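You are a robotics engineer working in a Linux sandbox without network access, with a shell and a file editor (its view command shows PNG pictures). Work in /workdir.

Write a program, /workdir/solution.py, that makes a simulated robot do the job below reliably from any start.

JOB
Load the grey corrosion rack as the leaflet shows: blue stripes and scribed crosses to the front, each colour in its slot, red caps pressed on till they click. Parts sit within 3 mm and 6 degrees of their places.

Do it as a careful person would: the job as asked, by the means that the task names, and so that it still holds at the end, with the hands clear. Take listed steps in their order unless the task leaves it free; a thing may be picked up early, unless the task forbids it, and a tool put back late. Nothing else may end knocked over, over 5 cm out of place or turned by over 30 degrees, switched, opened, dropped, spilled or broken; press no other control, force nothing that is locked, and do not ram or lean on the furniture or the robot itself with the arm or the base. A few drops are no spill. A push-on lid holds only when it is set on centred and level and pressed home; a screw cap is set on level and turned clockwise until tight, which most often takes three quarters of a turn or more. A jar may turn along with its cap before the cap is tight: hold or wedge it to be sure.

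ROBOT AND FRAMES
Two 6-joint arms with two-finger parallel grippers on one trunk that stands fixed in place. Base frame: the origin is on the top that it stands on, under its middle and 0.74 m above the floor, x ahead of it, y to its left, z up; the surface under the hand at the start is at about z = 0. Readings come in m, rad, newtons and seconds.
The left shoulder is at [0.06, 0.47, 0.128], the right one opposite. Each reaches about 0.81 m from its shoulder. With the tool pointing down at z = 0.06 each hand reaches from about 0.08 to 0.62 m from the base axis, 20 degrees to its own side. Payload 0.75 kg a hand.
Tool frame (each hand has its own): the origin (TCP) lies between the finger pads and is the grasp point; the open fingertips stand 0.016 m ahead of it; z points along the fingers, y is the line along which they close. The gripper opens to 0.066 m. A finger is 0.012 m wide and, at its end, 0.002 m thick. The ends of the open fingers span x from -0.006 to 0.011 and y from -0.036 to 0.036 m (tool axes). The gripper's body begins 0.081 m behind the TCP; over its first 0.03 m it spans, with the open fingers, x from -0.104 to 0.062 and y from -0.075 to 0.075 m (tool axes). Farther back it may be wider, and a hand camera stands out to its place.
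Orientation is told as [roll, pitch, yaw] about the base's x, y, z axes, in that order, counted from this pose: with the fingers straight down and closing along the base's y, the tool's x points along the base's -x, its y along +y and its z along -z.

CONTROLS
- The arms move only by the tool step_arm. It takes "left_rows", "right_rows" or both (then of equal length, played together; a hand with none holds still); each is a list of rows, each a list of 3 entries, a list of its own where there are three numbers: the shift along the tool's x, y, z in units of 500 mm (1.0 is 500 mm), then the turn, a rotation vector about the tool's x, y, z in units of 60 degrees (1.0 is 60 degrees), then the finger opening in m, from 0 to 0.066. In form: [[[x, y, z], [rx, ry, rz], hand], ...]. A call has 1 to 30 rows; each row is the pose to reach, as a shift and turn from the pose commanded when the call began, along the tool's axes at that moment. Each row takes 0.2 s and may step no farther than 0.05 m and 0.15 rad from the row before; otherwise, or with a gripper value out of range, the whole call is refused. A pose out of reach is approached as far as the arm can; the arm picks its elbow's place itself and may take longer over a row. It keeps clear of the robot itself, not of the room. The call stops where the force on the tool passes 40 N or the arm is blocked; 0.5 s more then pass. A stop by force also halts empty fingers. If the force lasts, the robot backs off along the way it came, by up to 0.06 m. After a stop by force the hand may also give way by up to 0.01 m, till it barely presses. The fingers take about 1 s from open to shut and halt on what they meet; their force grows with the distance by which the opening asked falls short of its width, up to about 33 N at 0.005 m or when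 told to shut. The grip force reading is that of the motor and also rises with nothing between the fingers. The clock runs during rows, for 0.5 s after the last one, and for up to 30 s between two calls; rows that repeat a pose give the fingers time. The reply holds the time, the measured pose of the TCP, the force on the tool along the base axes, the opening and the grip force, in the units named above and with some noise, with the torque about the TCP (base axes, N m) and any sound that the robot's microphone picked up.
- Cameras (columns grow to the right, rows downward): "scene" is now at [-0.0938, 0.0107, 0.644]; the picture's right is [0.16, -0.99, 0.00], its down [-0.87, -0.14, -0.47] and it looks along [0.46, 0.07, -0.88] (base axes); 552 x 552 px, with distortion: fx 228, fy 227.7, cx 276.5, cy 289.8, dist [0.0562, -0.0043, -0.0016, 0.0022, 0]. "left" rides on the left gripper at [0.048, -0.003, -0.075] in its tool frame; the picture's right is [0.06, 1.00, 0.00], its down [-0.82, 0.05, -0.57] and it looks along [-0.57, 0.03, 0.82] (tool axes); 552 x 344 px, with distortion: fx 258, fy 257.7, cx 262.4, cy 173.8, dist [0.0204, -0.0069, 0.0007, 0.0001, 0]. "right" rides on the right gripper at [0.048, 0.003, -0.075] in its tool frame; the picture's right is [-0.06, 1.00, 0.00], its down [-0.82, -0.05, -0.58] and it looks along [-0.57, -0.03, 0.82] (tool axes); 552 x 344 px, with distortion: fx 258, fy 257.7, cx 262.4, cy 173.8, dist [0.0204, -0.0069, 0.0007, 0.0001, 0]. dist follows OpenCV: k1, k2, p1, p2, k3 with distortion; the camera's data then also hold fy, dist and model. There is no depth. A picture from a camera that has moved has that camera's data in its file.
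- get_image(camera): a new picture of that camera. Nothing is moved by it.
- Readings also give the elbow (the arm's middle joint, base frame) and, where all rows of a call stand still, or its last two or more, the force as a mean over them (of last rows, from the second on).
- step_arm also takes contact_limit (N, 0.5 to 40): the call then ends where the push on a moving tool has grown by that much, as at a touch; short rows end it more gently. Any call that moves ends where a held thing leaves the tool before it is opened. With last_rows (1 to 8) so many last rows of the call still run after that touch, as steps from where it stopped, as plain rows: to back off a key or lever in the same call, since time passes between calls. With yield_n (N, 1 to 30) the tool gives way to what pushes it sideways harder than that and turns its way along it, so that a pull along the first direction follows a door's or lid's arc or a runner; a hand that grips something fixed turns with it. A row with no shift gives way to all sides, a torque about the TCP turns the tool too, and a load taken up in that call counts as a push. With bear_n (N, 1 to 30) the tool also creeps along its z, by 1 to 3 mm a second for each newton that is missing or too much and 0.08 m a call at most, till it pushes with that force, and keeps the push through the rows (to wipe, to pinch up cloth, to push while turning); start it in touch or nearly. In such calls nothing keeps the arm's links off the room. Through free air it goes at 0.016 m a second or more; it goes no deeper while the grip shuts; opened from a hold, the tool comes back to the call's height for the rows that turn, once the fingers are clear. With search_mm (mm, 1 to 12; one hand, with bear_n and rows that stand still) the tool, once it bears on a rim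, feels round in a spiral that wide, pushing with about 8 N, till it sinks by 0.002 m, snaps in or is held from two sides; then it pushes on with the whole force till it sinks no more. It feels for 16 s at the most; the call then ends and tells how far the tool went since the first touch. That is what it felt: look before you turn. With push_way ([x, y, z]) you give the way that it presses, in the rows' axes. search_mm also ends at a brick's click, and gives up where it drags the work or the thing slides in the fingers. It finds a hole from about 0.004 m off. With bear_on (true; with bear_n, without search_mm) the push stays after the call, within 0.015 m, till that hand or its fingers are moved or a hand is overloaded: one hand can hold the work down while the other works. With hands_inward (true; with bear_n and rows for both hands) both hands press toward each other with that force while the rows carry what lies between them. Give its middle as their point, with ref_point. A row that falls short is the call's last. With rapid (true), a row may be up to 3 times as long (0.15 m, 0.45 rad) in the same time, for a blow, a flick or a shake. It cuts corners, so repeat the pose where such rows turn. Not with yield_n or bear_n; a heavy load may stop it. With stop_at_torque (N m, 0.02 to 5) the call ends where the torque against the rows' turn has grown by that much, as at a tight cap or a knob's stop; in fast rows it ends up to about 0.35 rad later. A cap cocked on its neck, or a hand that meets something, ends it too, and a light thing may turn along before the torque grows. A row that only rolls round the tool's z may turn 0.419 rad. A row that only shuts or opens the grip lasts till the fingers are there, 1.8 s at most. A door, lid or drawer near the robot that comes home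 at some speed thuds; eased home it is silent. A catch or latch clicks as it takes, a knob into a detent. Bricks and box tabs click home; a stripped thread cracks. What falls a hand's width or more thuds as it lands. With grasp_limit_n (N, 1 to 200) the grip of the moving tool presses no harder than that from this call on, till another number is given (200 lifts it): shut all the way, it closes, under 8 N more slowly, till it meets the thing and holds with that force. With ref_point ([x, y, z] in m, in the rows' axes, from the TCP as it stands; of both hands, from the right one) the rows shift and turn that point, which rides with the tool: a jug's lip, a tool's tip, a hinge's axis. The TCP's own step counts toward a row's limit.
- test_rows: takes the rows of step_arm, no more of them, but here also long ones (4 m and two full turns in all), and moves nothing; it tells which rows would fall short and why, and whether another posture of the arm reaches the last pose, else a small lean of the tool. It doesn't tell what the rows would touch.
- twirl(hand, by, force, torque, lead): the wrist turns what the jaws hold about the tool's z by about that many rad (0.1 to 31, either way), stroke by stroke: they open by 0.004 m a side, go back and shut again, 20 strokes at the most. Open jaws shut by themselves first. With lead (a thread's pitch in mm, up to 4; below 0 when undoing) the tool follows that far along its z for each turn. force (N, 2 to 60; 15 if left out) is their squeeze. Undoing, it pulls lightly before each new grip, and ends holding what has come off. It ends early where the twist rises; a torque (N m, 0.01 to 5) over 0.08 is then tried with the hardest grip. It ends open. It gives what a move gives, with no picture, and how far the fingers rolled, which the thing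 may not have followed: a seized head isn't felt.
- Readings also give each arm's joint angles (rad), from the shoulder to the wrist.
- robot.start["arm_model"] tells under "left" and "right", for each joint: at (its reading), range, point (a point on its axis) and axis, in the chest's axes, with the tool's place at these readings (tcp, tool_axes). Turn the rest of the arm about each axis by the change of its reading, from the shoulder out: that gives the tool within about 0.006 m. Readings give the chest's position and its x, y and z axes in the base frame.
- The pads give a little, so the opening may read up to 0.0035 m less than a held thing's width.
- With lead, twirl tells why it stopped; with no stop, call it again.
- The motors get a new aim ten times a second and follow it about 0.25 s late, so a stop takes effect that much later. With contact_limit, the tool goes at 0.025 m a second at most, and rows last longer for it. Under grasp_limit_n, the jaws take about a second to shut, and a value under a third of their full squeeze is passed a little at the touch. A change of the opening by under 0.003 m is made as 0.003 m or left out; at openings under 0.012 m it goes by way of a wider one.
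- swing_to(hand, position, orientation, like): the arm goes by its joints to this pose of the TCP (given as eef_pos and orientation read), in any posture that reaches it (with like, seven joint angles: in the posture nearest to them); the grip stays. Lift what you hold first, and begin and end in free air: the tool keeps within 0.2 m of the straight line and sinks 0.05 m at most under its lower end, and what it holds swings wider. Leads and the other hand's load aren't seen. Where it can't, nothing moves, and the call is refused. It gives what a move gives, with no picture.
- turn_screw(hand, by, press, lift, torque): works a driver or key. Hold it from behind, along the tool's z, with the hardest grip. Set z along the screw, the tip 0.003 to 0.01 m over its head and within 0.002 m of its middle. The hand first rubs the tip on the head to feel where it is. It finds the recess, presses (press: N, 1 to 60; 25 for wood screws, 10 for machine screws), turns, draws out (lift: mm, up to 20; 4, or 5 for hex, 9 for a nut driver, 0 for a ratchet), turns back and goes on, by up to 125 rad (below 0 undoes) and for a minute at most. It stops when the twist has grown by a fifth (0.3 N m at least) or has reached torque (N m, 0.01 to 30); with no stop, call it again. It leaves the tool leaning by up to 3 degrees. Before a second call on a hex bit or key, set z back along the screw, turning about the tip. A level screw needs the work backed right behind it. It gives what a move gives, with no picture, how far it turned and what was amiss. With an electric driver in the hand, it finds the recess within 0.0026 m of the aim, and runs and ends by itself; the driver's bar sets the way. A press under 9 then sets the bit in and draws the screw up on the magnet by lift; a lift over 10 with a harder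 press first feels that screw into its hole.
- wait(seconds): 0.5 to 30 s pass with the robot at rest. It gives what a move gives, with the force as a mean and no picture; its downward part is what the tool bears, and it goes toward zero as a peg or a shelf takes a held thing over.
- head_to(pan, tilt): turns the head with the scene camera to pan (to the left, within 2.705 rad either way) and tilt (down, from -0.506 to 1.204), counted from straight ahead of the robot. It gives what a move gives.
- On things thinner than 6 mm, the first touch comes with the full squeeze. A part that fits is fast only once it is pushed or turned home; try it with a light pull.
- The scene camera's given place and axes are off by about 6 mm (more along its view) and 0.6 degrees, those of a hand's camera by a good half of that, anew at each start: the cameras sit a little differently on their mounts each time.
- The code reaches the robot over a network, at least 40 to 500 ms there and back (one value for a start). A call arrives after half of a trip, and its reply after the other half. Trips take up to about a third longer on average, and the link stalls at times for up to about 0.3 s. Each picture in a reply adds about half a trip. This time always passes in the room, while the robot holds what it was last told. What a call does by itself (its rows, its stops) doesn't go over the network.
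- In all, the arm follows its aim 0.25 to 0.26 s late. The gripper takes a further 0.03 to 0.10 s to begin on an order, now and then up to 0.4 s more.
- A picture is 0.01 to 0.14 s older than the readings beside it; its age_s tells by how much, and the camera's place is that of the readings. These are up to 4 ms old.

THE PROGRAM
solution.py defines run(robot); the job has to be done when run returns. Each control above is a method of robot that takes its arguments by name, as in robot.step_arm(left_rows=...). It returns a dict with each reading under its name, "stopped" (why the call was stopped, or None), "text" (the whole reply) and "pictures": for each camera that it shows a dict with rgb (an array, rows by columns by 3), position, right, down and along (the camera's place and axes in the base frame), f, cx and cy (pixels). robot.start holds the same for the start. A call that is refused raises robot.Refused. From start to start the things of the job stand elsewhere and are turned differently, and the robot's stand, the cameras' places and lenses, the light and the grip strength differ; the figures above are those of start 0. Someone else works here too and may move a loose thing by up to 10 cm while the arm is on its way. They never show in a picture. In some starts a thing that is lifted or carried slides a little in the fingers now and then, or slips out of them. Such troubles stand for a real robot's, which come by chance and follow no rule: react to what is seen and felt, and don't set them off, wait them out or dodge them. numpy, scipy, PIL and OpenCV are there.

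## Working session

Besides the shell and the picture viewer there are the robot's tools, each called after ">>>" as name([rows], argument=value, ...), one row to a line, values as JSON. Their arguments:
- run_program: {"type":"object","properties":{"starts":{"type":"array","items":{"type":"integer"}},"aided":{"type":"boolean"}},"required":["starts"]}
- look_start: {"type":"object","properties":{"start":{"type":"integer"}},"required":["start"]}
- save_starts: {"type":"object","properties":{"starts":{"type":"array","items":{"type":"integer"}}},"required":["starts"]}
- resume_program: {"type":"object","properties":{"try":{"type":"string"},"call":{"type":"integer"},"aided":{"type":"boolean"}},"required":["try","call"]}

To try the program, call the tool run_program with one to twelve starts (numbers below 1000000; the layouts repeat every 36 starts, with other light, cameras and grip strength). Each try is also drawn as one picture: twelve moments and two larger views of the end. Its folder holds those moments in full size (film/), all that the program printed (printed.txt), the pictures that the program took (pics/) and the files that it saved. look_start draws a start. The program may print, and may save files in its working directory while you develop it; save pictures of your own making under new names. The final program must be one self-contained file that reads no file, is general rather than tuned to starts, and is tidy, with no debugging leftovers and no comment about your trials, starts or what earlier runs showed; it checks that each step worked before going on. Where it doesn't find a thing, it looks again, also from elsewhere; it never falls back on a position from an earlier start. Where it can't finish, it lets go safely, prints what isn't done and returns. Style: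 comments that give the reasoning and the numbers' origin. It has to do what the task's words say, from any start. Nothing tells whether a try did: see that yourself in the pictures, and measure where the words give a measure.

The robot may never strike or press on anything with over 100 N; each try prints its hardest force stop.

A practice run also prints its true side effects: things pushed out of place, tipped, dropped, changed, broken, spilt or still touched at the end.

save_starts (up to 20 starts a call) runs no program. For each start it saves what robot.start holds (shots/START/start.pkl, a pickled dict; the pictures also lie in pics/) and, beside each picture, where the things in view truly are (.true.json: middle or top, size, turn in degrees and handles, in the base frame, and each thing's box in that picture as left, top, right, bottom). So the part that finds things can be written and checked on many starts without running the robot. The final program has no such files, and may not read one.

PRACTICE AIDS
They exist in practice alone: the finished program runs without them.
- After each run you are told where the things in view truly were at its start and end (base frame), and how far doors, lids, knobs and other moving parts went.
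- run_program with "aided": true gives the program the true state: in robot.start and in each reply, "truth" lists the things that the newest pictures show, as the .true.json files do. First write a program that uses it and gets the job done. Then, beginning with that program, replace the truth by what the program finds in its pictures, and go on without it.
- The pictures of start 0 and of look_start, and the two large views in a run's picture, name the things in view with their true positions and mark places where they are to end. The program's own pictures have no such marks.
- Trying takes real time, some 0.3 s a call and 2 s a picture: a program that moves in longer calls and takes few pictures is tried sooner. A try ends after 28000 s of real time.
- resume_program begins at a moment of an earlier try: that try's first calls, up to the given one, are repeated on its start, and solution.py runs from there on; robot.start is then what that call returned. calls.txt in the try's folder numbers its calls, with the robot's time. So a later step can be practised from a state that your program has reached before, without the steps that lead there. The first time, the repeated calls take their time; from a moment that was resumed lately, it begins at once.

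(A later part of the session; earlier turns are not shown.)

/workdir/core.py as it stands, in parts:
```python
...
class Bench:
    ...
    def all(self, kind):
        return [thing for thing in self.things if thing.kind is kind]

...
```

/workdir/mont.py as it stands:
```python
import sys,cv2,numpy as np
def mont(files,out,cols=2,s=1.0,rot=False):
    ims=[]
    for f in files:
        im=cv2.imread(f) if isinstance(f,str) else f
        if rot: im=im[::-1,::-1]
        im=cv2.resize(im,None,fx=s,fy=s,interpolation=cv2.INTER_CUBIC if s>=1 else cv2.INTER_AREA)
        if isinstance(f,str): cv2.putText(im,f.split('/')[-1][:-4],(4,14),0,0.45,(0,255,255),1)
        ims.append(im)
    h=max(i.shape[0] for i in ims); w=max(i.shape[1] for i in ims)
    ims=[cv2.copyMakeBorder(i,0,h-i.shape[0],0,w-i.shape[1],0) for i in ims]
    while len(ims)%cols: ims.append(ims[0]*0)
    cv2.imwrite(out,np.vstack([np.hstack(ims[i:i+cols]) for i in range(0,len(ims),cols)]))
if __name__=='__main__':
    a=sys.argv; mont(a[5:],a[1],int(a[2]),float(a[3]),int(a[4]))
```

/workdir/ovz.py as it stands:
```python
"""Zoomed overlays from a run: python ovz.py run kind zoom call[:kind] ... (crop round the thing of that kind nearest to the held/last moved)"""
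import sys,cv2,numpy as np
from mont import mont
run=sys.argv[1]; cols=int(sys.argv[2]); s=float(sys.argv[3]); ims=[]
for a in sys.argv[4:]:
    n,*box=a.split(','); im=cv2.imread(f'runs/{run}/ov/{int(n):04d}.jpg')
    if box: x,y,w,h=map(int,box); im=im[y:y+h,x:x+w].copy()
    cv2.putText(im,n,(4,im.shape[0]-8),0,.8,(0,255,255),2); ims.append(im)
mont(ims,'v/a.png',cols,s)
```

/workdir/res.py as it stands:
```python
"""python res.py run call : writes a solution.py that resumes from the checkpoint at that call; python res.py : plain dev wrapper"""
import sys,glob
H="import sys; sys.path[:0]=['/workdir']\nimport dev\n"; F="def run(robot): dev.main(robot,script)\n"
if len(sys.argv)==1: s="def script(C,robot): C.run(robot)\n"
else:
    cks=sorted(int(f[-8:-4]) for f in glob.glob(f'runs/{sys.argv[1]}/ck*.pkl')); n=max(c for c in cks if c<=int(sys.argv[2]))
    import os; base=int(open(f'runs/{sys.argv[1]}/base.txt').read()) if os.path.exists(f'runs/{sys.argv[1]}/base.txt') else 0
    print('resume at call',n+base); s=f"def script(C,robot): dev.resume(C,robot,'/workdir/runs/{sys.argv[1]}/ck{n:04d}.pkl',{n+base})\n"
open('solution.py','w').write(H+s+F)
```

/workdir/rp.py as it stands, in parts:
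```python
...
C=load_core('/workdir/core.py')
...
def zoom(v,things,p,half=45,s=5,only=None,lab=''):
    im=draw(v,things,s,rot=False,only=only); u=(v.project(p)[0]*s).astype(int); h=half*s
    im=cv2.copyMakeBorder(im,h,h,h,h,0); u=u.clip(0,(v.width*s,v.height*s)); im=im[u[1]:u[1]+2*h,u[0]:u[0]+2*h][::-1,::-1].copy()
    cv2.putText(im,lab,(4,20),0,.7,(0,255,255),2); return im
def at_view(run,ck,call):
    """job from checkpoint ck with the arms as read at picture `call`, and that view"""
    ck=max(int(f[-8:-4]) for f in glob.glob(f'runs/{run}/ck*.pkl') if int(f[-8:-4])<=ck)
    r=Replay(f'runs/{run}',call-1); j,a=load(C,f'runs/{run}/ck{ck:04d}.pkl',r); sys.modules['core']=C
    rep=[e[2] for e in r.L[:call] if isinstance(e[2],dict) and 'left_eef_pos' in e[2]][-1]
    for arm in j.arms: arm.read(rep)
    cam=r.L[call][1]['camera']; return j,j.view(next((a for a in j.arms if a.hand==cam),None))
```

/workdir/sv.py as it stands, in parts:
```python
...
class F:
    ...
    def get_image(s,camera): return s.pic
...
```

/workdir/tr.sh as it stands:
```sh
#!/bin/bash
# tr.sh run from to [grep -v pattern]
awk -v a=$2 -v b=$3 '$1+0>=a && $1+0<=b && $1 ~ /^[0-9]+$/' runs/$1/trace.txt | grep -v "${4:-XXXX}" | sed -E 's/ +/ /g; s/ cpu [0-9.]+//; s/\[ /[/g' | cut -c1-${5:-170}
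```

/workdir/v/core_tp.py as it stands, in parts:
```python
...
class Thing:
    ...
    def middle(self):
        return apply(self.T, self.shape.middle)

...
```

View /workdir/v/a.png

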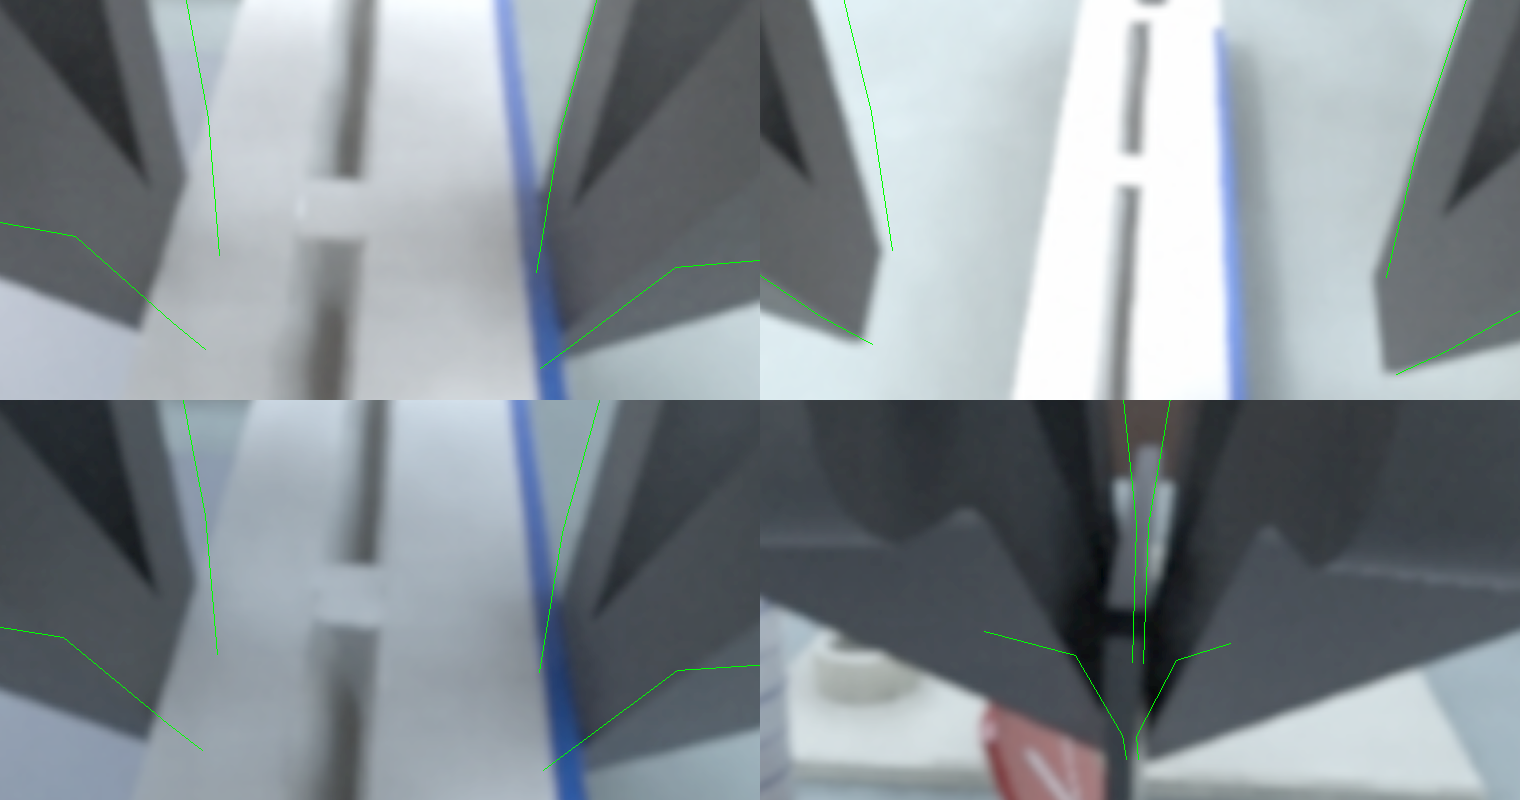

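```bash
cd /workdir && ./tr.sh 020_start5 145 163 'fit rack' 110 | tail -32; echo ...; ./tr.sh 020_start5 311 400 'fit rack\|line .*mrad' 125
```

```text
 149 291 fit cap 1v 0.60 [0.5 0.3 -0. -0. 0. -0.2]
 149 291 fit cap 1v 0.60 [-0. -0. -0. -0. 0. 0.]
 149 291 look_again cap -> True
 150 293 line [-0.6 0.7 0.5] 5mrad gap 30.6 ~
 151 295 line [-0.7 0.9 -0.7] 3mrad gap 30.6 
 152 296 line [-0.4 -1. -1.7] 7mrad gap 30.6 
 153 298 line [0.2 1.3 0.2] 12mrad gap 30.6 
 154 300 fingers 0 -> 14.3
 155 301 line [-0. -0.7 -2.3] 9mrad gap 14.3 ~
 160 316 fit rod 2v 0.69 [0.1 0. -0. 0. 0.7 -0. ]
 160 316 fit cap 2v 0.43 [1. 0.2 -0.8 -0.1 0.3 -0. ]
 160 316 fit cap 2v 0.54 [2. -0.1 -0.7 0.1 0.4 0.1]
 160 316 fit cap 2v 0.54 [2. -0.1 -0.7 0.1 -7.6 0.1]
 160 316 fit cap 2v 0.42 [-1.3 0.2 0.3 -0.1 4.8 0.1]
 160 316 fit cap 2v 0.54 [2. -0.1 -0.7 0.1 -17.7 0.1]
 160 316 fit cap 2v 0.42 [-1.3 0.2 0.3 -0.1 14.8 0.1]
 160 316 fit cap 2v 0.44 [3.4 0. -0.6 -0. -3. 0.1]
 160 316 fit cap 2v 0.42 [3.6 0.2 -0.7 -0.1 -11.2 0.1]
 160 316 fit cap 2v 0.25 [2. 0. -0.8 -0. 6.5 -0. ]
 160 316 fit cap 2v 0.45 [6.3 0. -1.9 -0. -18.3 -0. ]
 160 316 fit cap 2v 0.22 [-0.1 0. -3.3 -0. 16.5 -0. ]
 160 316 fit cap 2v 0.27 [6.9 0. -2. -0. -1.5 -0. ]
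 160 316 fit cap 2v 0.25 [6.9 0. -2. -0. -9.5 -0. ]
 160 316 fit cap 2v 0.25 [3.2 0. -2.8 -0. 6.1 0. ]
 160 316 fit cap 2v 0.52 [11.1 -0.3 -2.8 0.1 -17. -0.1]
 160 316 fit cap 2v 0.32 [3.5 -0.1 -6.7 0. 15.7 -0. ]
 160 316 fit cap 2v 0.44 [-1.1 -0.3 1.7 0.1 1.8 -0.1]
 160 316 fit cap 2v 0.64 [-2.4 -0.3 0.4 0.1 -9.1 -0.1]
 160 316 measure_held -> False
 161 320 line [-1.3 -0.2 -0.7] 8mrad gap 14.0 
 162 321 line [-0.9 0.1 -0.4] 3mrad gap 14.0 
 163 323 line [0.1 0.2 -0. ] 7mrad gap 14.0 
...
 311 540 PRINT Trying again, as the cap does not go into its seat.
 311 540 RECOVER
 312 541 fingers 0 -> 14.0
 312 541 choose 
 312 541 MOVE right cap [432. 62. 134.] -> [327. 87. 30.] cost 3.0 (g0.0 pick 0.0 put 3.0) slant 79 cam high open 29 depth 0 
 316 552 fit cap 2v 0.33 [0.7 0. -1.4 -0. 0.9 -0. ]
 316 552 fit cap 2v 0.38 [0.6 0. -1.2 -0. 0.9 -0.1]
 316 552 fit cap 2v 0.37 [0.6 -0. -1.2 -0. -7.2 -0. ]
 316 552 fit cap 2v 0.34 [-1.3 -0. 1.9 0. 8.3 -0. ]
 316 552 fit cap 2v 0.34 [0.8 0. -1.3 -0. -17.5 -0. ]
 316 552 fit cap 2v 0.43 [-3.3 0.1 2.1 -0.1 18.4 0. ]
 316 552 fit cap 2v 0.34 [1.4 -0.1 0.1 0.1 0.8 0.1]
 316 552 fit cap 2v 0.38 [1.6 0.1 1.1 -0. -7.6 0. ]
 316 552 fit cap 2v 0.26 [1.2 0.1 -1.9 -0. 7.8 0. ]
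 316 552 fit cap 2v 0.35 [3.6 -0. 0.9 -0. -17.7 -0. ]
 316 552 fit cap 2v 0.28 [0.9 -0.1 -2.6 0. 18. 0.1]
 316 552 fit cap 2v 0.34 [6.3 -0.1 -1.2 0.1 0.7 0. ]
 316 552 fit cap 2v 0.39 [6.6 0.1 -0. -0. -7.7 0. ]
 316 552 fit cap 2v 0.28 [5.8 -0.1 -3.6 0. 8.1 0.1]
 316 552 fit cap 2v 0.34 [7.4 -0.2 0.6 0.1 -18.6 -0.1]
 316 552 fit cap 2v 0.25 [5.7 -0. -3.7 0. 18.3 0.1]
 316 552 fit cap 2v 0.39 [-2.8 0.1 2. -0. 3.1 0.1]
 316 552 fit cap 2v 0.41 [-2.9 0.1 2. -0. -5. 0.1]
 316 552 fit cap 2v 0.43 [-3.1 0.1 2.3 -0. 8.5 0.1]
 316 552 fit cap 2v 0.44 [-3.1 0. 2.3 0. -17.5 0.1]
 316 552 fit cap 2v 0.43 [-3.1 0. 2.4 -0. 18. 0. ]
 316 552 measure_held -> False
 320 557 fit cap 2v 0.33 [0. -0.1 -0.7 0.1 -0.7 -0. ]
 320 557 fit cap 2v 0.35 [0.3 -0.2 -0.6 0.1 -1.3 -0. ]
 320 557 fit cap 2v 0.36 [0.5 -0.2 -0.6 0.1 -9.3 0. ]
 320 557 fit cap 2v 0.35 [-0.4 -0. -0.9 0. 8.1 0. ]
 320 557 fit cap 2v 0.35 [0.3 -0.1 -0.6 0.1 -19.2 -0. ]
 320 557 fit cap 2v 0.36 [-4. 0. -0.2 -0. 17.8 -0. ]
 320 557 fit cap 2v 0.13 [-2. 0.1 1.9 -0. 1. 0. ]
 320 557 fit cap 2v 0.17 [-3.7 -0.1 3. 0.1 -8.5 -0. ]
 320 557 fit cap 2v 0.24 [-1.3 -0.1 -0.2 0. 9.4 -0. ]
 320 557 fit cap 2v 0.34 [-4.8 -0.1 0.3 0.1 -19. -0. ]
 320 557 fit cap 2v 0.35 [-4.6 -0.2 0.3 0.1 16.7 -0. ]
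 320 557 fit cap 2v 0.14 [-7. 0.1 3. -0. 0.3 0. ]
 320 557 fit cap 2v 0.16 [-6.9 0.1 2.9 -0. -6.9 0. ]
 320 557 fit cap 2v 0.19 [-9. -0.1 4.2 0.1 8.5 -0. ]
 320 557 fit cap 2v 0.15 [-7.2 0.1 3.4 -0. -17.7 0. ]
 320 557 fit cap 2v 0.17 [-6.3 0. 3.4 -0. 18.9 0. ]
 320 557 measure_held -> False
 322 562 fingers 29 -> 29.2
 323 564 choose 
 323 564 MOVE left tube [381. -158. 10.] -> [430. 208. 23.] cost 1.8 (g1.3 pick 0.3 put 0.2) slant 45 cam low open 42 depth 2
 325 572 fingers 42 -> 42.1
 327 576 fit tube 1v 0.86 [1.4 -2.5 -0.1 -0. 0. -0.1]
 327 576 fit tube 1v 0.85 [0.3 -0.7 -0.3 -0.1 0. -0. ]
 327 576 look_again tube -> True
 327 576 PRINT Trying again, as the tube lies otherwise than it seemed.
 327 576 RECOVER
 327 576 choose 
 327 576 MOVE left tube [384. -164. 10.] -> [430. 208. 23.] cost 2.7 (g1.7 pick 0.9 put 0.1) slant 45 cam high open 42 depth 
 328 578 fingers 42 -> 42.1
 330 583 fit tube 1v 0.79 [-0.3 0.3 -0.1 0. -0. 0.4]
 330 583 fit tube 1v 0.78 [0.2 -0.2 -0.3 -0. -0.1 0. ]
 330 583 look_again tube -> True
 335 592 fingers 0 -> 22.8
 341 612 fit tube 2v 0.49 [-0.3 -0.1 0.5 -0. -1.6 -0. ]
 341 612 fit tube 2v 0.50 [-0.6 -0.1 1.6 0. -2.3 -0. ]
 341 612 fit tube 2v 0.52 [-0.9 0.3 0.1 -0. -1.2 0. ]
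 341 612 fit tube 2v 0.49 [1.5 -0.1 -0.4 -0. 5.7 -0.1]
 341 612 fit tube 2v 0.46 [-4. 0.1 -0.6 0.1 -12.1 0. ]
 341 612 fit tube 2v 0.33 [1.2 -0.2 0.6 0.4 12.9 0.6]
 341 612 fit tube 2v 0.47 [1.6 -0. -2.3 0.1 -1.2 0.1]
 341 612 fit tube 2v 0.51 [2.1 0.3 -3.8 -0. -1.2 0. ]
 341 612 fit tube 2v 0.50 [3.3 -0.1 -2.9 0. 6.4 -0. ]
 341 612 fit tube 2v 0.52 [1.5 0. -4.6 0.3 -11.4 0.2]
 341 612 fit tube 2v 0.30 [3.2 0.1 -3.1 -0.3 13.4 -0.4]
 341 612 fit tube 2v 0.43 [5. 0.2 -6.4 0.2 -0.6 0.2]
 341 612 fit tube 2v 0.50 [5.5 0.1 -8.3 -0. -0.4 -0. ]
 341 612 fit tube 2v 0.50 [5.9 0.2 -7.5 0.1 7.6 0.2]
 341 612 fit tube 2v 0.46 [7.1 0.1 -7. 0.1 -12.5 0.1]
 341 612 fit tube 2v 0.21 [6.6 0. -8.4 -0. 14.5 -0. ]
 341 612 fit tube 2v 0.48 [-2.2 -0.1 3. -0. -2.2 -0. ]
 341 612 fit tube 2v 0.61 [-1.6 0. 2.5 0.1 -0.2 0.1]
 341 612 fit tube 2v 0.41 [-1.5 0.3 3.8 0.1 4.6 0.2]
 341 612 fit tube 2v 0.44 [-7.2 0.1 3.2 0. -12. 0. ]
 341 612 fit tube 2v 0.33 [-0.7 0.1 3.9 -0. 13.7 0. ]
 341 612 measure_held -> True
 341 612 PRINT Trying again, as the tube has slid in the fingers.
 341 612 RECOVER
 342 615 fingers 0 -> 22.8
 342 615 choose 
 342 615 MOVE left tube [423. 203. 73.] -> [431. 208. 23.] cost 0.1 (g0.0 pick 0.0 put 0.1) slant 37 cam high open 42 depth 2
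 345 616 fit tube 2v 0.48 [-0.1 0.2 -0.1 -0.2 -0.5 -0.1]
 345 616 fit tube 2v 0.47 [1. -0.3 -0.6 0.5 0. 0.3]
 345 616 fit tube 2v 0.41 [-0.2 0. -1.3 -0.1 -3.9 -0.1]
 345 616 fit tube 2v 0.53 [-0. 0.2 0.7 -0.2 1.8 -0.2]
 345 616 fit tube 2v 0.31 [-0.8 -0. -0.2 -0.1 -1.4 -0. ]
 345 616 fit tube 2v 0.35 [1.1 -0.2 0.7 -0.2 8.2 -0.3]
 345 616 fit tube 2v 0.45 [3. -0.4 -3.2 0.5 0.1 0.3]
 345 616 fit tube 2v 0.44 [2.2 0. -4.5 -0.1 -4.6 -0.1]
 345 616 fit tube 2v 0.51 [1.8 0.2 -2.6 -0.2 2.5 -0.2]
 345 616 fit tube 2v 0.24 [2.5 0. -4.9 -0.3 -6.9 -0.1]
 345 616 fit tube 2v 0.32 [2.9 0. -2. -0.1 8.7 -0.1]
 345 616 fit tube 2v 0.46 [7.1 -0.2 -8.6 0.5 0. 0.3]
 345 616 fit tube 2v 0.43 [7. -0. -8.4 0. -5.6 -0. ]
 345 616 fit tube 2v 0.51 [5.2 0.2 -6.3 -0.2 2.5 -0.2]
 345 616 fit tube 2v 0.35 [7.2 0.1 -9.7 -0.2 -8.6 -0. ]
 345 616 fit tube 2v 0.46 [5.5 0. -8.3 -0.5 12.3 -0.6]
 345 616 fit tube 2v 0.48 [-2. -0.4 3.3 0.5 0. 0.3]
 345 616 fit tube 2v 0.43 [-2.9 0. 2.8 -0.1 -3.9 -0.1]
 345 616 fit tube 2v 0.55 [-1. 0.5 2.7 -0.2 1.2 -0. ]
 345 616 fit tube 2v 0.33 [-2.2 -0.1 3.9 -0.2 -1.2 -0.1]
 345 616 fit tube 2v 0.56 [-1.2 0.4 4.8 -0.5 8.6 -0.6]
 345 616 measure_held -> True
 345 616 PRINT Trying again, as the tube has slid in the fingers.
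 345 616 RECOVER
 346 619 fingers 0 -> 22.8
 346 619 choose 
 346 619 MOVE left tube [440. 215. 73.] -> [431. 208. 23.] cost 2.1 (g0.0 pick 0.0 put 0.1) slant 47 cam high open 42 depth 2
 349 621 fit tube 2v 0.54 [-0.3 0.1 0.4 0.1 0.5 0.1]
 349 621 fit tube 2v 0.54 [-0.3 0.1 0.4 0.1 0.5 0.1]
 349 621 fit tube 2v 0.46 [-0.2 0.2 -0. 0. -1. 0.1]
 349 621 fit tube 2v 0.50 [-0.3 0.1 2.1 0.2 6.9 0.3]
 349 621 fit tube 2v 0.50 [-2.1 0.2 -1.9 -0.1 -9. 0. ]
 349 621 fit tube 2v 0.27 [2. 0.2 0.6 -0.4 12.3 -0.6]
 349 621 fit tube 2v 0.71 [0.1 0.3 0.3 0.2 0.2 0.4]
 349 621 fit tube 2v 0.46 [1.3 0. -1.3 0. -1.1 0.1]
 349 621 fit tube 2v 0.71 [0.1 0.3 0.3 0.2 8.2 0.4]
 349 621 fit tube 2v 0.61 [2.2 0.2 -4.9 -0.1 -8. -0. ]
 349 621 fit tube 2v 0.29 [-0.1 0.1 -4.1 0. 15.4 0.1]
 349 621 fit tube 2v 0.64 [2.8 -0.1 -4. 0. 1.3 0. ]
 349 621 fit tube 2v 0.62 [4. 0.1 -7.4 -0.2 2. -0. ]
 349 621 fit tube 2v 0.35 [3.3 -0. -6.2 0.1 6. 0.1]
 349 621 fit tube 2v 0.48 [6.2 0.2 -7.9 -0.2 -11.5 -0. ]
 349 621 fit tube 2v 0.27 [3.8 0.1 -7.7 -0.1 14.6 -0.1]
 349 621 fit tube 2v 0.50 [-4. 0.2 5.4 0.2 -1.1 0.2]
 349 621 fit tube 2v 0.42 [-2.3 -0.1 3.5 -0.2 -1.6 -0.2]
 349 621 fit tube 2v 0.42 [-2.4 0.1 5.2 0.1 5.6 0.2]
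 349 621 fit tube 2v 0.65 [-4.2 0. 1.4 -0.3 -8.4 -0.2]
 349 621 fit tube 2v 0.47 [-3.5 0.1 5.7 0.1 16. 0.3]
 349 621 measure_held -> True
 355 631 fit tube 2v 0.69 [0. 0.3 0.7 -0.2 -0.3 -0. ]
 355 631 fit tube 2v 0.69 [0.1 0.3 0.6 -0.2 -0.3 -0. ]
 355 631 measure_held -> False
 357 634 fingers 42 -> 41.9
 360 636 fit tube 2v 0.75 [-0.1 -0.2 0.1 -0. 0.3 -0. ]
 360 636 fit tube 2v 0.75 [0.2 0.1 -0.7 -0.2 -0.7 -0. ]
 360 636 sits tube 0.75 askew False [-0. -0.2 0.1 -0. 0.3 -0. ]
 360 636 verify tube -> None
 360 636 choose 
 360 636 MOVE right tube [374. -255. 10.] -> [432. -16. 23.] cost 0.2 (g0.1 pick 0.0 put 0.1) slant 15 cam low open 42 depth 
 363 646 fingers 42 -> 42.1
 365 650 fit tube 1v 0.44 [0.1 -0.3 -0. -0. -0. -0. ]
 365 650 fit tube 1v 0.82 [-0.9 0.8 0.1 0. 0. 0.3]
 365 650 fit tube 1v 0.85 [-0.1 -0. 0.2 0. 0. 0. ]
 365 650 look_again tube -> True
 365 650 PRINT Trying again, as the tube lies otherwise than it seemed.
 365 650 RECOVER
 365 650 choose 
 365 650 MOVE right tube [377. -260. 10.] -> [432. -16. 23.] cost 0.6 (g0.6 pick 0.0 put 0.0) slant 30 cam low open 42 depth 
 366 652 fingers 42 -> 42.1
 368 653 fit tube 1v 0.76 [0.2 0.3 0.1 0. -0. -0.3]
 368 653 fit tube 1v 0.80 [-0.2 -0.2 0.3 0. -0.1 -0. ]
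 368 653 look_again tube -> True
 372 660 fingers 0 -> 22.8
 376 665 fit tube 2v 0.74 [0.4 0.8 -1. 0.1 -0.3 0. ]
 376 665 fit tube 2v 0.73 [0.5 0.7 -1.4 -0. -0.6 0.1]
 376 665 measure_held -> False
 383 676 fit tube 2v 0.82 [0.9 0.4 -0.5 -0.2 -0.1 0.1]
 383 676 fit tube 2v 0.82 [0.9 0.4 -0.5 -0.1 -0.2 0.1]
 383 676 measure_held -> False
 385 680 fingers 42 -> 41.9
 388 682 fit tube 2v 0.82 [0.1 0.2 0.8 0.2 0.1 -0. ]
 388 682 fit tube 2v 0.83 [-0.4 -0.8 -0.1 -0.1 0.3 0. ]
 388 682 sits tube 0.82 askew False [0.2 0.1 0.8 0.2 0.1 -0. ]
 388 682 verify tube -> None
 388 682 choose 
 388 682 MOVE right funnel [555. -238. 0.] -> [430. -16. 85.] cost 0.6 (g0.6 pick 0.0 put 0.0) slant 30 cam low open 66 depth
 389 686 fingers 66 -> 65.8
 391 688 fit funnel 1v 0.85 [0.2 0.1 0.2 0. 0. 0. ]
 391 688 fit funnel 1v 0.85 [-0.1 -0. 0.1 0.1 0. -0. ]
 391 688 look_again funnel -> True
 395 696 fingers 0 -> 52.9
 399 700 fit tube 2v 0.71 [-0.1 -0.1 0.1 0.6 -0.1 -0. ]
 399 700 fit funnel 2v 0.57 [0.4 -0.1 -0.2 0.1 -0.1 -0.1]
 399 700 fit funnel 2v 0.57 [0.5 0.1 -1.4 0.2 -0.6 -0.1]
 399 700 measure_held -> False
```

```bash
cd /workdir && python ovz.py 020_start5 3 0.5 159 160 167 340 341 349 && ./tr.sh 020_start5 434 480 'fit \|recog' 125
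```

```text
 434 761 sits funnel 0.77 askew False [0.2 -0.2 -0.7 -0.8 -0.1 0. ]
 434 761 verify funnel -> None
 434 761 choose 
 434 761 MOVE right funnel [313. -403. 0.] -> [430. -17. 86.] cost 0.7 (g0.6 pick 0.1 put 0.0) slant 30 cam low open 66 depth
 436 766 fingers 66 -> 66.0
 438 770 look_again funnel -> True
 439 772 line [-1.5 0.7 -0.9] 6mrad gap 66.0 ~
 440 774 line [-1.3 0.6 -1.3] 6mrad gap 66.0 
 441 776 line [0.4 -0. 0.9] 4mrad gap 66.0 
 442 778 fingers 0 -> 52.9
 443 779 line [-0.6 -0.2 0.9] 7mrad gap 52.9 ~
 446 783 measure_held -> False
 447 785 line [-0.1 -2.3 -2.4] 11mrad gap 52.9 
 448 787 line [-0.9 1. 0.8] 7mrad gap 52.9 
 449 789 line [-1. 1.5 2.3] 8mrad gap 52.9 
 450 792 line [-1. 0.4 -2.1] 4mrad gap 52.9 
 452 792 measure_held -> False
 454 796 fingers 66 -> 66.0
 455 798 line [0.8 -0.7 0.7] 4mrad gap 66.0 ~
 457 798 sits funnel 0.18 askew False [-0.4 0.7 0.2 0.6 0.1 0. ]
 459 801 sits funnel 0.30 askew False [0.3 -0.1 0.2 1. 0.8 0. ]
 461 806 sits funnel 0.14 askew True [-1.4 1. -1.5 -0.5 -0.1 45.1]
 463 810 sits funnel 0.26 askew False [-0. -0.5 -0.4 -0.1 1. -0. ]
 463 810 verify funnel -> the funnel is not in its seat
 463 810 PRINT Trying again, as the funnel is not in its seat.
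 463 810 RECOVER
 466 820 inspect funnel -> False
 472 837 inspect funnel -> True
 472 837 try_guesses funnel -> True
 472 837 track_down funnel -> True
 472 837 relocate -> None
 472 837 choose 
 472 837 MOVE left funnel [429. -13. 23.] -> [429. -16. 86.] cost 0.6 (g0.6 pick 0.0 put 0.0) slant 30 cam low open 66 depth 
 474 843 fingers 66 -> 66.0
 476 848 look_again funnel -> True
 477 850 line [-0. 1.6 -0.3] 6mrad gap 66.0 ~
 478 852 line [0.1 0.7 -0.2] 5mrad gap 66.0 
 479 854 fingers 0 -> 53.4
 480 856 line [0.6 0.5 -3.4] 8mrad gap 53.4 ~
```

View /workdir/v/a.png

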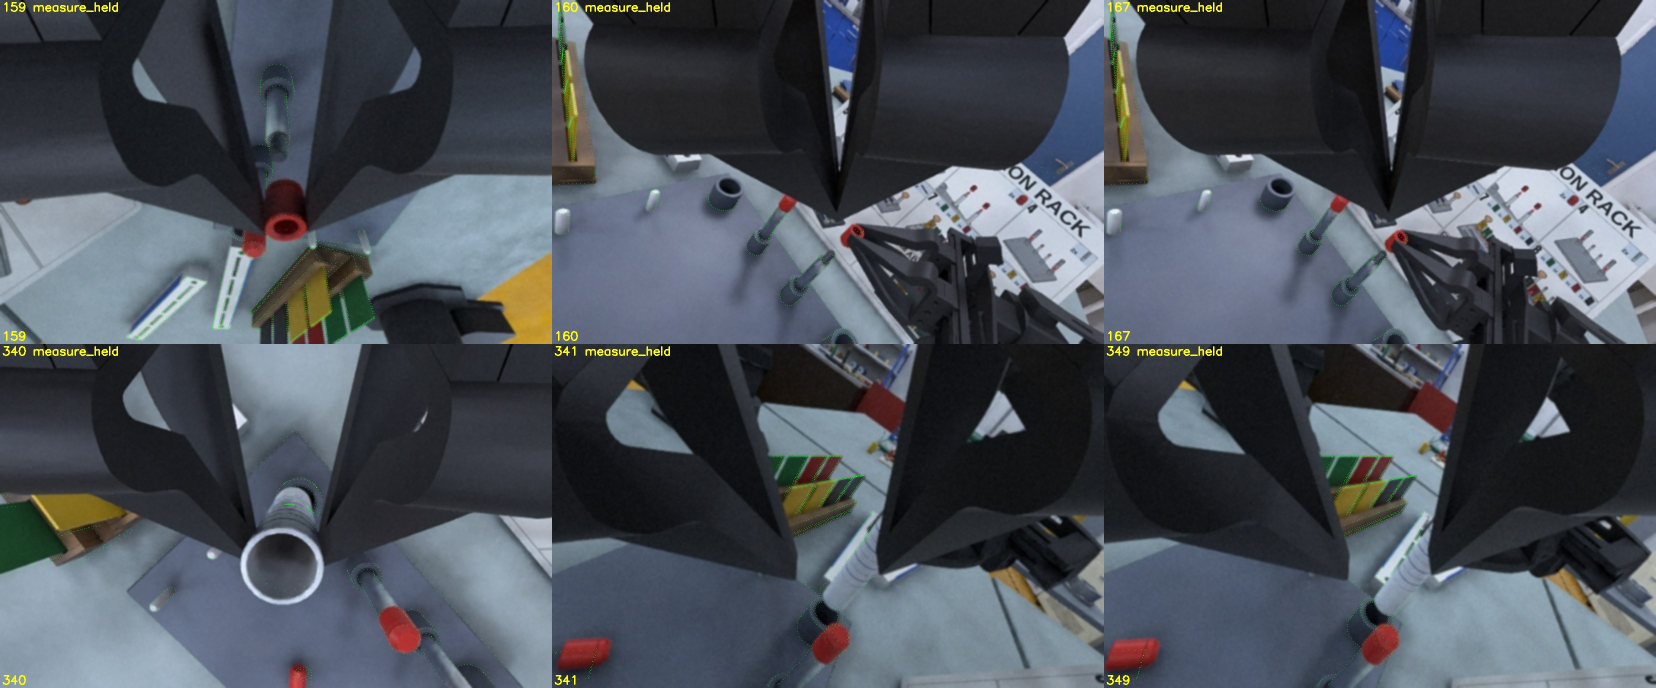

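```bash
cd /workdir && ./tr.sh 020_start5 400 434 'fit \|recog' 135 | grep -v line; ls runs/020_start5/ov | awk '$1+0>400 && $1+0<460' | tr '\n' ' '
```

```text
 404 709 measure_held -> False
 406 712 fingers 66 -> 66.0
 409 714 sits funnel 0.67 askew False [1.4 1.1 -0.7 1.1 -0.6 -0. ]
 409 714 verify funnel -> None
 409 714 choose 
 409 714 MOVE left funnel [430. -16. 85.] -> [430. 208. 86.] cost 0.6 (g0.6 pick 0.0 put 0.0) slant 30 cam low open 66 depth 38 q [-0.9
 411 722 fingers 66 -> 65.8
 413 725 look_again funnel -> True
 418 734 fingers 0 -> 53.1
 423 745 measure_held -> False
 429 755 measure_held -> False
 431 758 fingers 66 -> 66.0
 434 761 sits funnel 0.77 askew False [0.2 -0.2 -0.7 -0.8 -0.1 0. ]
 434 761 verify funnel -> None
 434 761 choose 
 434 761 MOVE right funnel [313. -403. 0.] -> [430. -17. 86.] cost 0.7 (g0.6 pick 0.1 put 0.0) slant 30 cam low open 66 depth 38 q [-0.
0403.jpg 0404.jpg 0408.jpg 0409.jpg 0413.jpg 0422.jpg 0423.jpg 0428.jpg 0429.jpg 0433.jpg 0434.jpg 0438.jpg 0445.jpg 0446.jpg 0451.jpg 0452.jpg 0456.jpg 0457.jpg 0459.jpg 
```

```bash
cd /workdir && python ovz.py 020_start5 3 0.5 413 422 423 445 446 452 && ./tr.sh 020_start5 411 423 'fit rack' 100; ./tr.sh 020_start5 444 447 'fit rack' 100
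```

```text
 411 722 fingers 66 -> 65.8
 413 725 fit funnel 1v 0.74 [0.3 0.1 -0.2 -0. -0. -7.4]
 413 725 fit funnel 1v 0.74 [0.2 -0.4 -0.4 -0.2 -0.1 -0.7]
 413 725 look_again funnel -> True
 414 727 line [2.2 0.5 0.5] 4mrad gap 65.8 ~
 415 729 line [2. 0.7 0.5] 3mrad gap 65.8 
 416 731 line [-0.7 -1.2 0.3] 1mrad gap 65.8 
 417 732 line [1. 0. 0.1] 2mrad gap 65.8 
 418 734 fingers 0 -> 53.1
 419 737 line [1.1 0.9 -0.9] 8mrad gap 53.1 ~
 423 745 fit tube 2v 0.79 [-0.1 0.1 0.3 -0.2 0.2 -0. ]
 423 745 fit funnel 2v 0.32 [0.2 0.1 0.1 0.1 2.1 -0. ]
 423 745 fit funnel 2v 0.39 [1.2 -0. 0.6 0.1 1.6 -0. ]
 423 745 fit funnel 2v 0.38 [2.2 -0.3 -0.8 0.2 -1.8 -0.2]
 423 745 fit funnel 2v 0.27 [1.2 -0.1 -1. -0.5 4.7 0.2]
 423 745 fit funnel 2v 0.32 [-0. -0.1 -0.8 0.2 -2. -0.4]
 423 745 fit funnel 2v 0.31 [2. -0.3 -1.7 0.2 11.8 -0.1]
 423 745 fit funnel 2v 0.71 [0.6 -0.3 -3.2 -0.3 0.1 0.1]
 423 745 measure_held -> False
 446 783 fit tube 2v 0.12 [-0. -0. -0. -0. -0.2 0. ]
 446 783 fit funnel 2v 0.71 [0.8 0.6 -1.6 0.2 0.5 -0.1]
 446 783 fit funnel 2v 0.72 [0.8 0.6 -1.6 0.2 0.5 -0. ]
 446 783 measure_held -> False
 447 785 line [-0.1 -2.3 -2.4] 11mrad gap 52.9 
```

View /workdir/v/a.png

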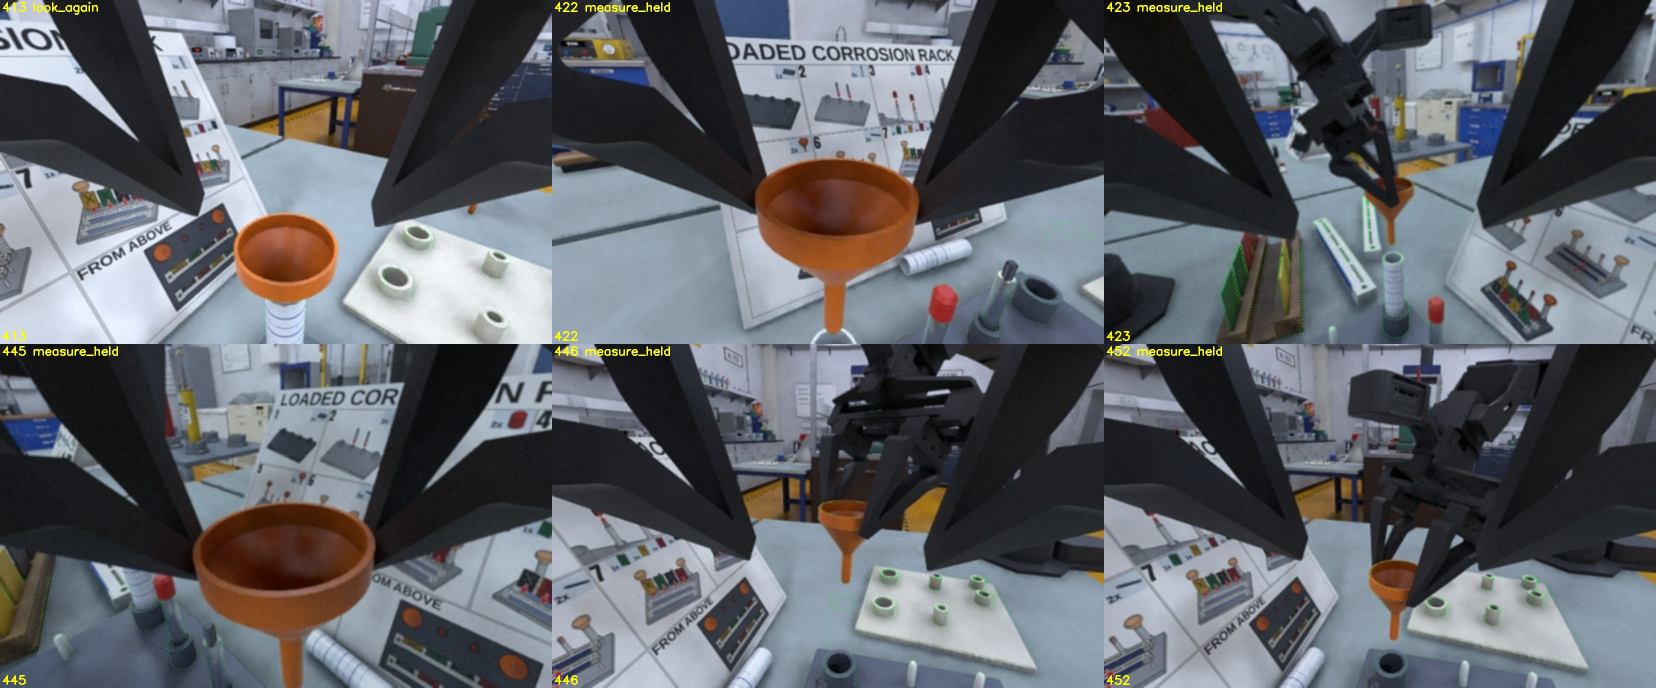

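```bash
cd /workdir && sed -n '416,424p' runs/020_start5/calls.txt | cut -c1-160; cat > solution.py <<'E'
def run(robot):
    for cam in ('left','right','scene'):
        r=robot.get_image(camera=cam)
        print(cam,[(t['name'],t['centre'],t['tilt']) for t in r.get('truth',{}).get('things',[]) if 'tube' in t['name'] or 'funnel' in t['name']] if isinstance(r.get('truth'),dict) else [(t['name'],t['centre'],t['tilt']) for t in r.get('truth',[]) if 'tube' in t['name'] or 'funnel' in t['name']])
E
```

```text
416 730.6 s step_arm
417 732.1 s step_arm
418 734.2 s step_arm
419 737.0 s step_arm
420 739.4 s step_arm
421 745.1 s step_arm
422 745.3 s get_image
423 745.6 s get_image
424 747.9 s step_arm
```

>>> resume_program(try="020_start5", call=419, aided=true)

```text
start 5: the program ran to its end; ended at 738 s after 3 calls; force stops 0; side effects: ss funnel2 is still touched; picture: runs/021_start5/film.png
truly, at the start (base frame, m): slotted bar middle [0.428, 0.42, 0.011], turned -91.0 degrees; slotted bar middle [0.535, 0.496, 0.011], turned 66.0 degrees; scribed panel middle [0.356, 0.496, 0.051], turned -102.0 degrees; scribed panel middle [0.293, 0.509, 0.051], turned -102.0 degrees; scribed panel middle [0.331, 0.378, 0.051], turned -102.0 degrees; scribed panel middle [0.269, 0.391, 0.051], turned -102.0 degrees; scribed panel middle [0.319, 0.32, 0.051], turned -102.0 degrees; scribed panel middle [0.257, 0.333, 0.051], turned -102.0 degrees; scribed panel middle [0.343, 0.437, 0.051], turned -102.0 degrees; scribed panel middle [0.281, 0.45, 0.051], turned -102.0 degrees; rod sample middle [0.219, -0.224, 0.057], turned -95.0 degrees; measuring tube middle [0.385, -0.166, 0.06], turned -95.0 degrees; fog funnel middle [0.311, -0.405, 0.036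], turned 118.0 degrees; rod sample middle [0.214, -0.274, 0.057], turned -95.0 degrees; measuring tube middle [0.376, -0.262, 0.06], turned -95.0 degrees; fog funnel middle [0.554, -0.24, 0.036], turned -39.0 degrees
truly, at the end (base frame, m): slotted bar middle [0.428, 0.42, 0.011], turned -91.0 degrees; slotted bar middle [0.535, 0.496, 0.011], turned 66.0 degrees; scribed panel middle [0.356, 0.496, 0.051], turned -102.0 degrees; scribed panel middle [0.293, 0.509, 0.051], turned -102.0 degrees; scribed panel middle [0.331, 0.378, 0.051], turned -102.0 degrees; scribed panel middle [0.269, 0.391, 0.051], turned -102.0 degrees; scribed panel middle [0.319, 0.32, 0.051], turned -102.0 degrees; scribed panel middle [0.257, 0.333, 0.051], turned -102.0 degrees; scribed panel middle [0.343, 0.437, 0.051], turned -102.0 degrees; scribed panel middle [0.281, 0.45, 0.051], turned -102.0 degrees; rod sample middle [0.43, 0.13, 0.07], turned -30.0 degrees; measuring tube middle [0.43, 0.207, 0.073], turned 178.0 degrees; fog funnel middle [0.311, -0.405, 0.036], turned 118.0 degrees; rod sample middle [0.43, 0.06, 0.07], turned -127.0 degrees; measuring tube middle [0.43, -0.018, 0.1], turned -89.0 degrees; fog funnel middle [0.43, -0.016, 0.18], turned -30.0 degrees
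left [('measuring tube', [0.43, 0.207, 0.073], 0), ('fog funnel', [0.311, -0.405, 0.036], 0), ('measuring tube', [0.429, -0.015, 0.132], 2), ('fog funnel', [0.43, -0.016, 0.18], 2)]
right [('measuring tube', [0.43, 0.207, 0.073], 0), ('fog funnel', [0.311, -0.405, 0.036], 0), ('measuring tube', [0.43, -0.018, 0.1], 6), ('fog funnel', [0.43, -0.016, 0.18], 2)]
scene [('measuring tube', [0.43, 0.207, 0.073], 0), ('fog funnel', [0.311, -0.405, 0.036], 0), ('measuring tube', [0.43, -0.018, 0.1], 6), ('fog funnel', [0.43, -0.016, 0.18], 2)]
```

```bash
cd /workdir && python res.py; ./tr.sh 020_start5 100 149 'fit rack' 110 | grep -E "cap" | grep -v "2v"; cat > t.py <<'E'
from rp import *
ims=[]
for call in (145,149):
    j,v=at_view('020_start5',call,call)
    cap=min(j.all(C.CAP),key=lambda c:c.middle[2])
    ims+= [zoom(v,j.things,cap.middle,30,6,only=[j.tray]),zoom(v,j.things,cap.middle,30,6)]
mont(ims,'v/a.png',4,1)
E
python t.py
```

```text
 106 210 MOVE left cap [219. -171. 10.] -> [430. 131. 104.] cost 2.3 (g1.4 pick 0.9 put 0.0) slant 30 cam low 
 110 222 recognise cap 1.54 [223.1 -170.7 9.9] [-0. 0. 1.]
 110 222 fit cap 1v 0.85 [0. -0.1 -0.1 -0. -0. 0. ]
 110 222 fit cap 1v 0.85 [0. -0.1 -0.1 -0. -0. 0. ]
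 110 222 fit cap 1v 0.84 [-0.1 0.2 -0.2 0. 0. 0. ]
 110 222 look_again cap -> True
 130 255 sits cap 0.86 askew False [0.5 -0. 1.5 -0.7 -0.7 -0. ]
 130 255 verify cap -> None
 140 270 press cap -> None
 140 270 MOVE right cap [216. -97. 17.] -> [431. 61. 104.] cost 7.2 (g4.3 pick 2.4 put 0.5) slant 75 cam low o
 145 282 recognise cap 1.07 [205.8 -109. 17.4] [0.8 0.5 -0. ]
 145 282 fit cap 1v 0.66 [0. 0. -0. -0. 0. 0.]
 145 282 fit cap 1v 0.66 [0. 0. -0. -0. 0. 0.]
 145 282 fit cap 1v 0.66 [-0. -0. -0. -0. 0. -0.]
 145 282 look_again cap -> True
 145 282 PRINT Trying again, as the cap lies otherwise than it seemed.
 145 282 MOVE right cap [206. -109. 17.] -> [431. 61. 104.] cost 7.6 (g4.7 pick 2.5 put 0.4) slant 75 cam high
 149 291 fit cap 1v 0.60 [0.5 0.3 -0. -0. 0. -0.2]
 149 291 fit cap 1v 0.60 [-0. -0. -0. -0. 0. 0.]
 149 291 look_again cap -> True
```

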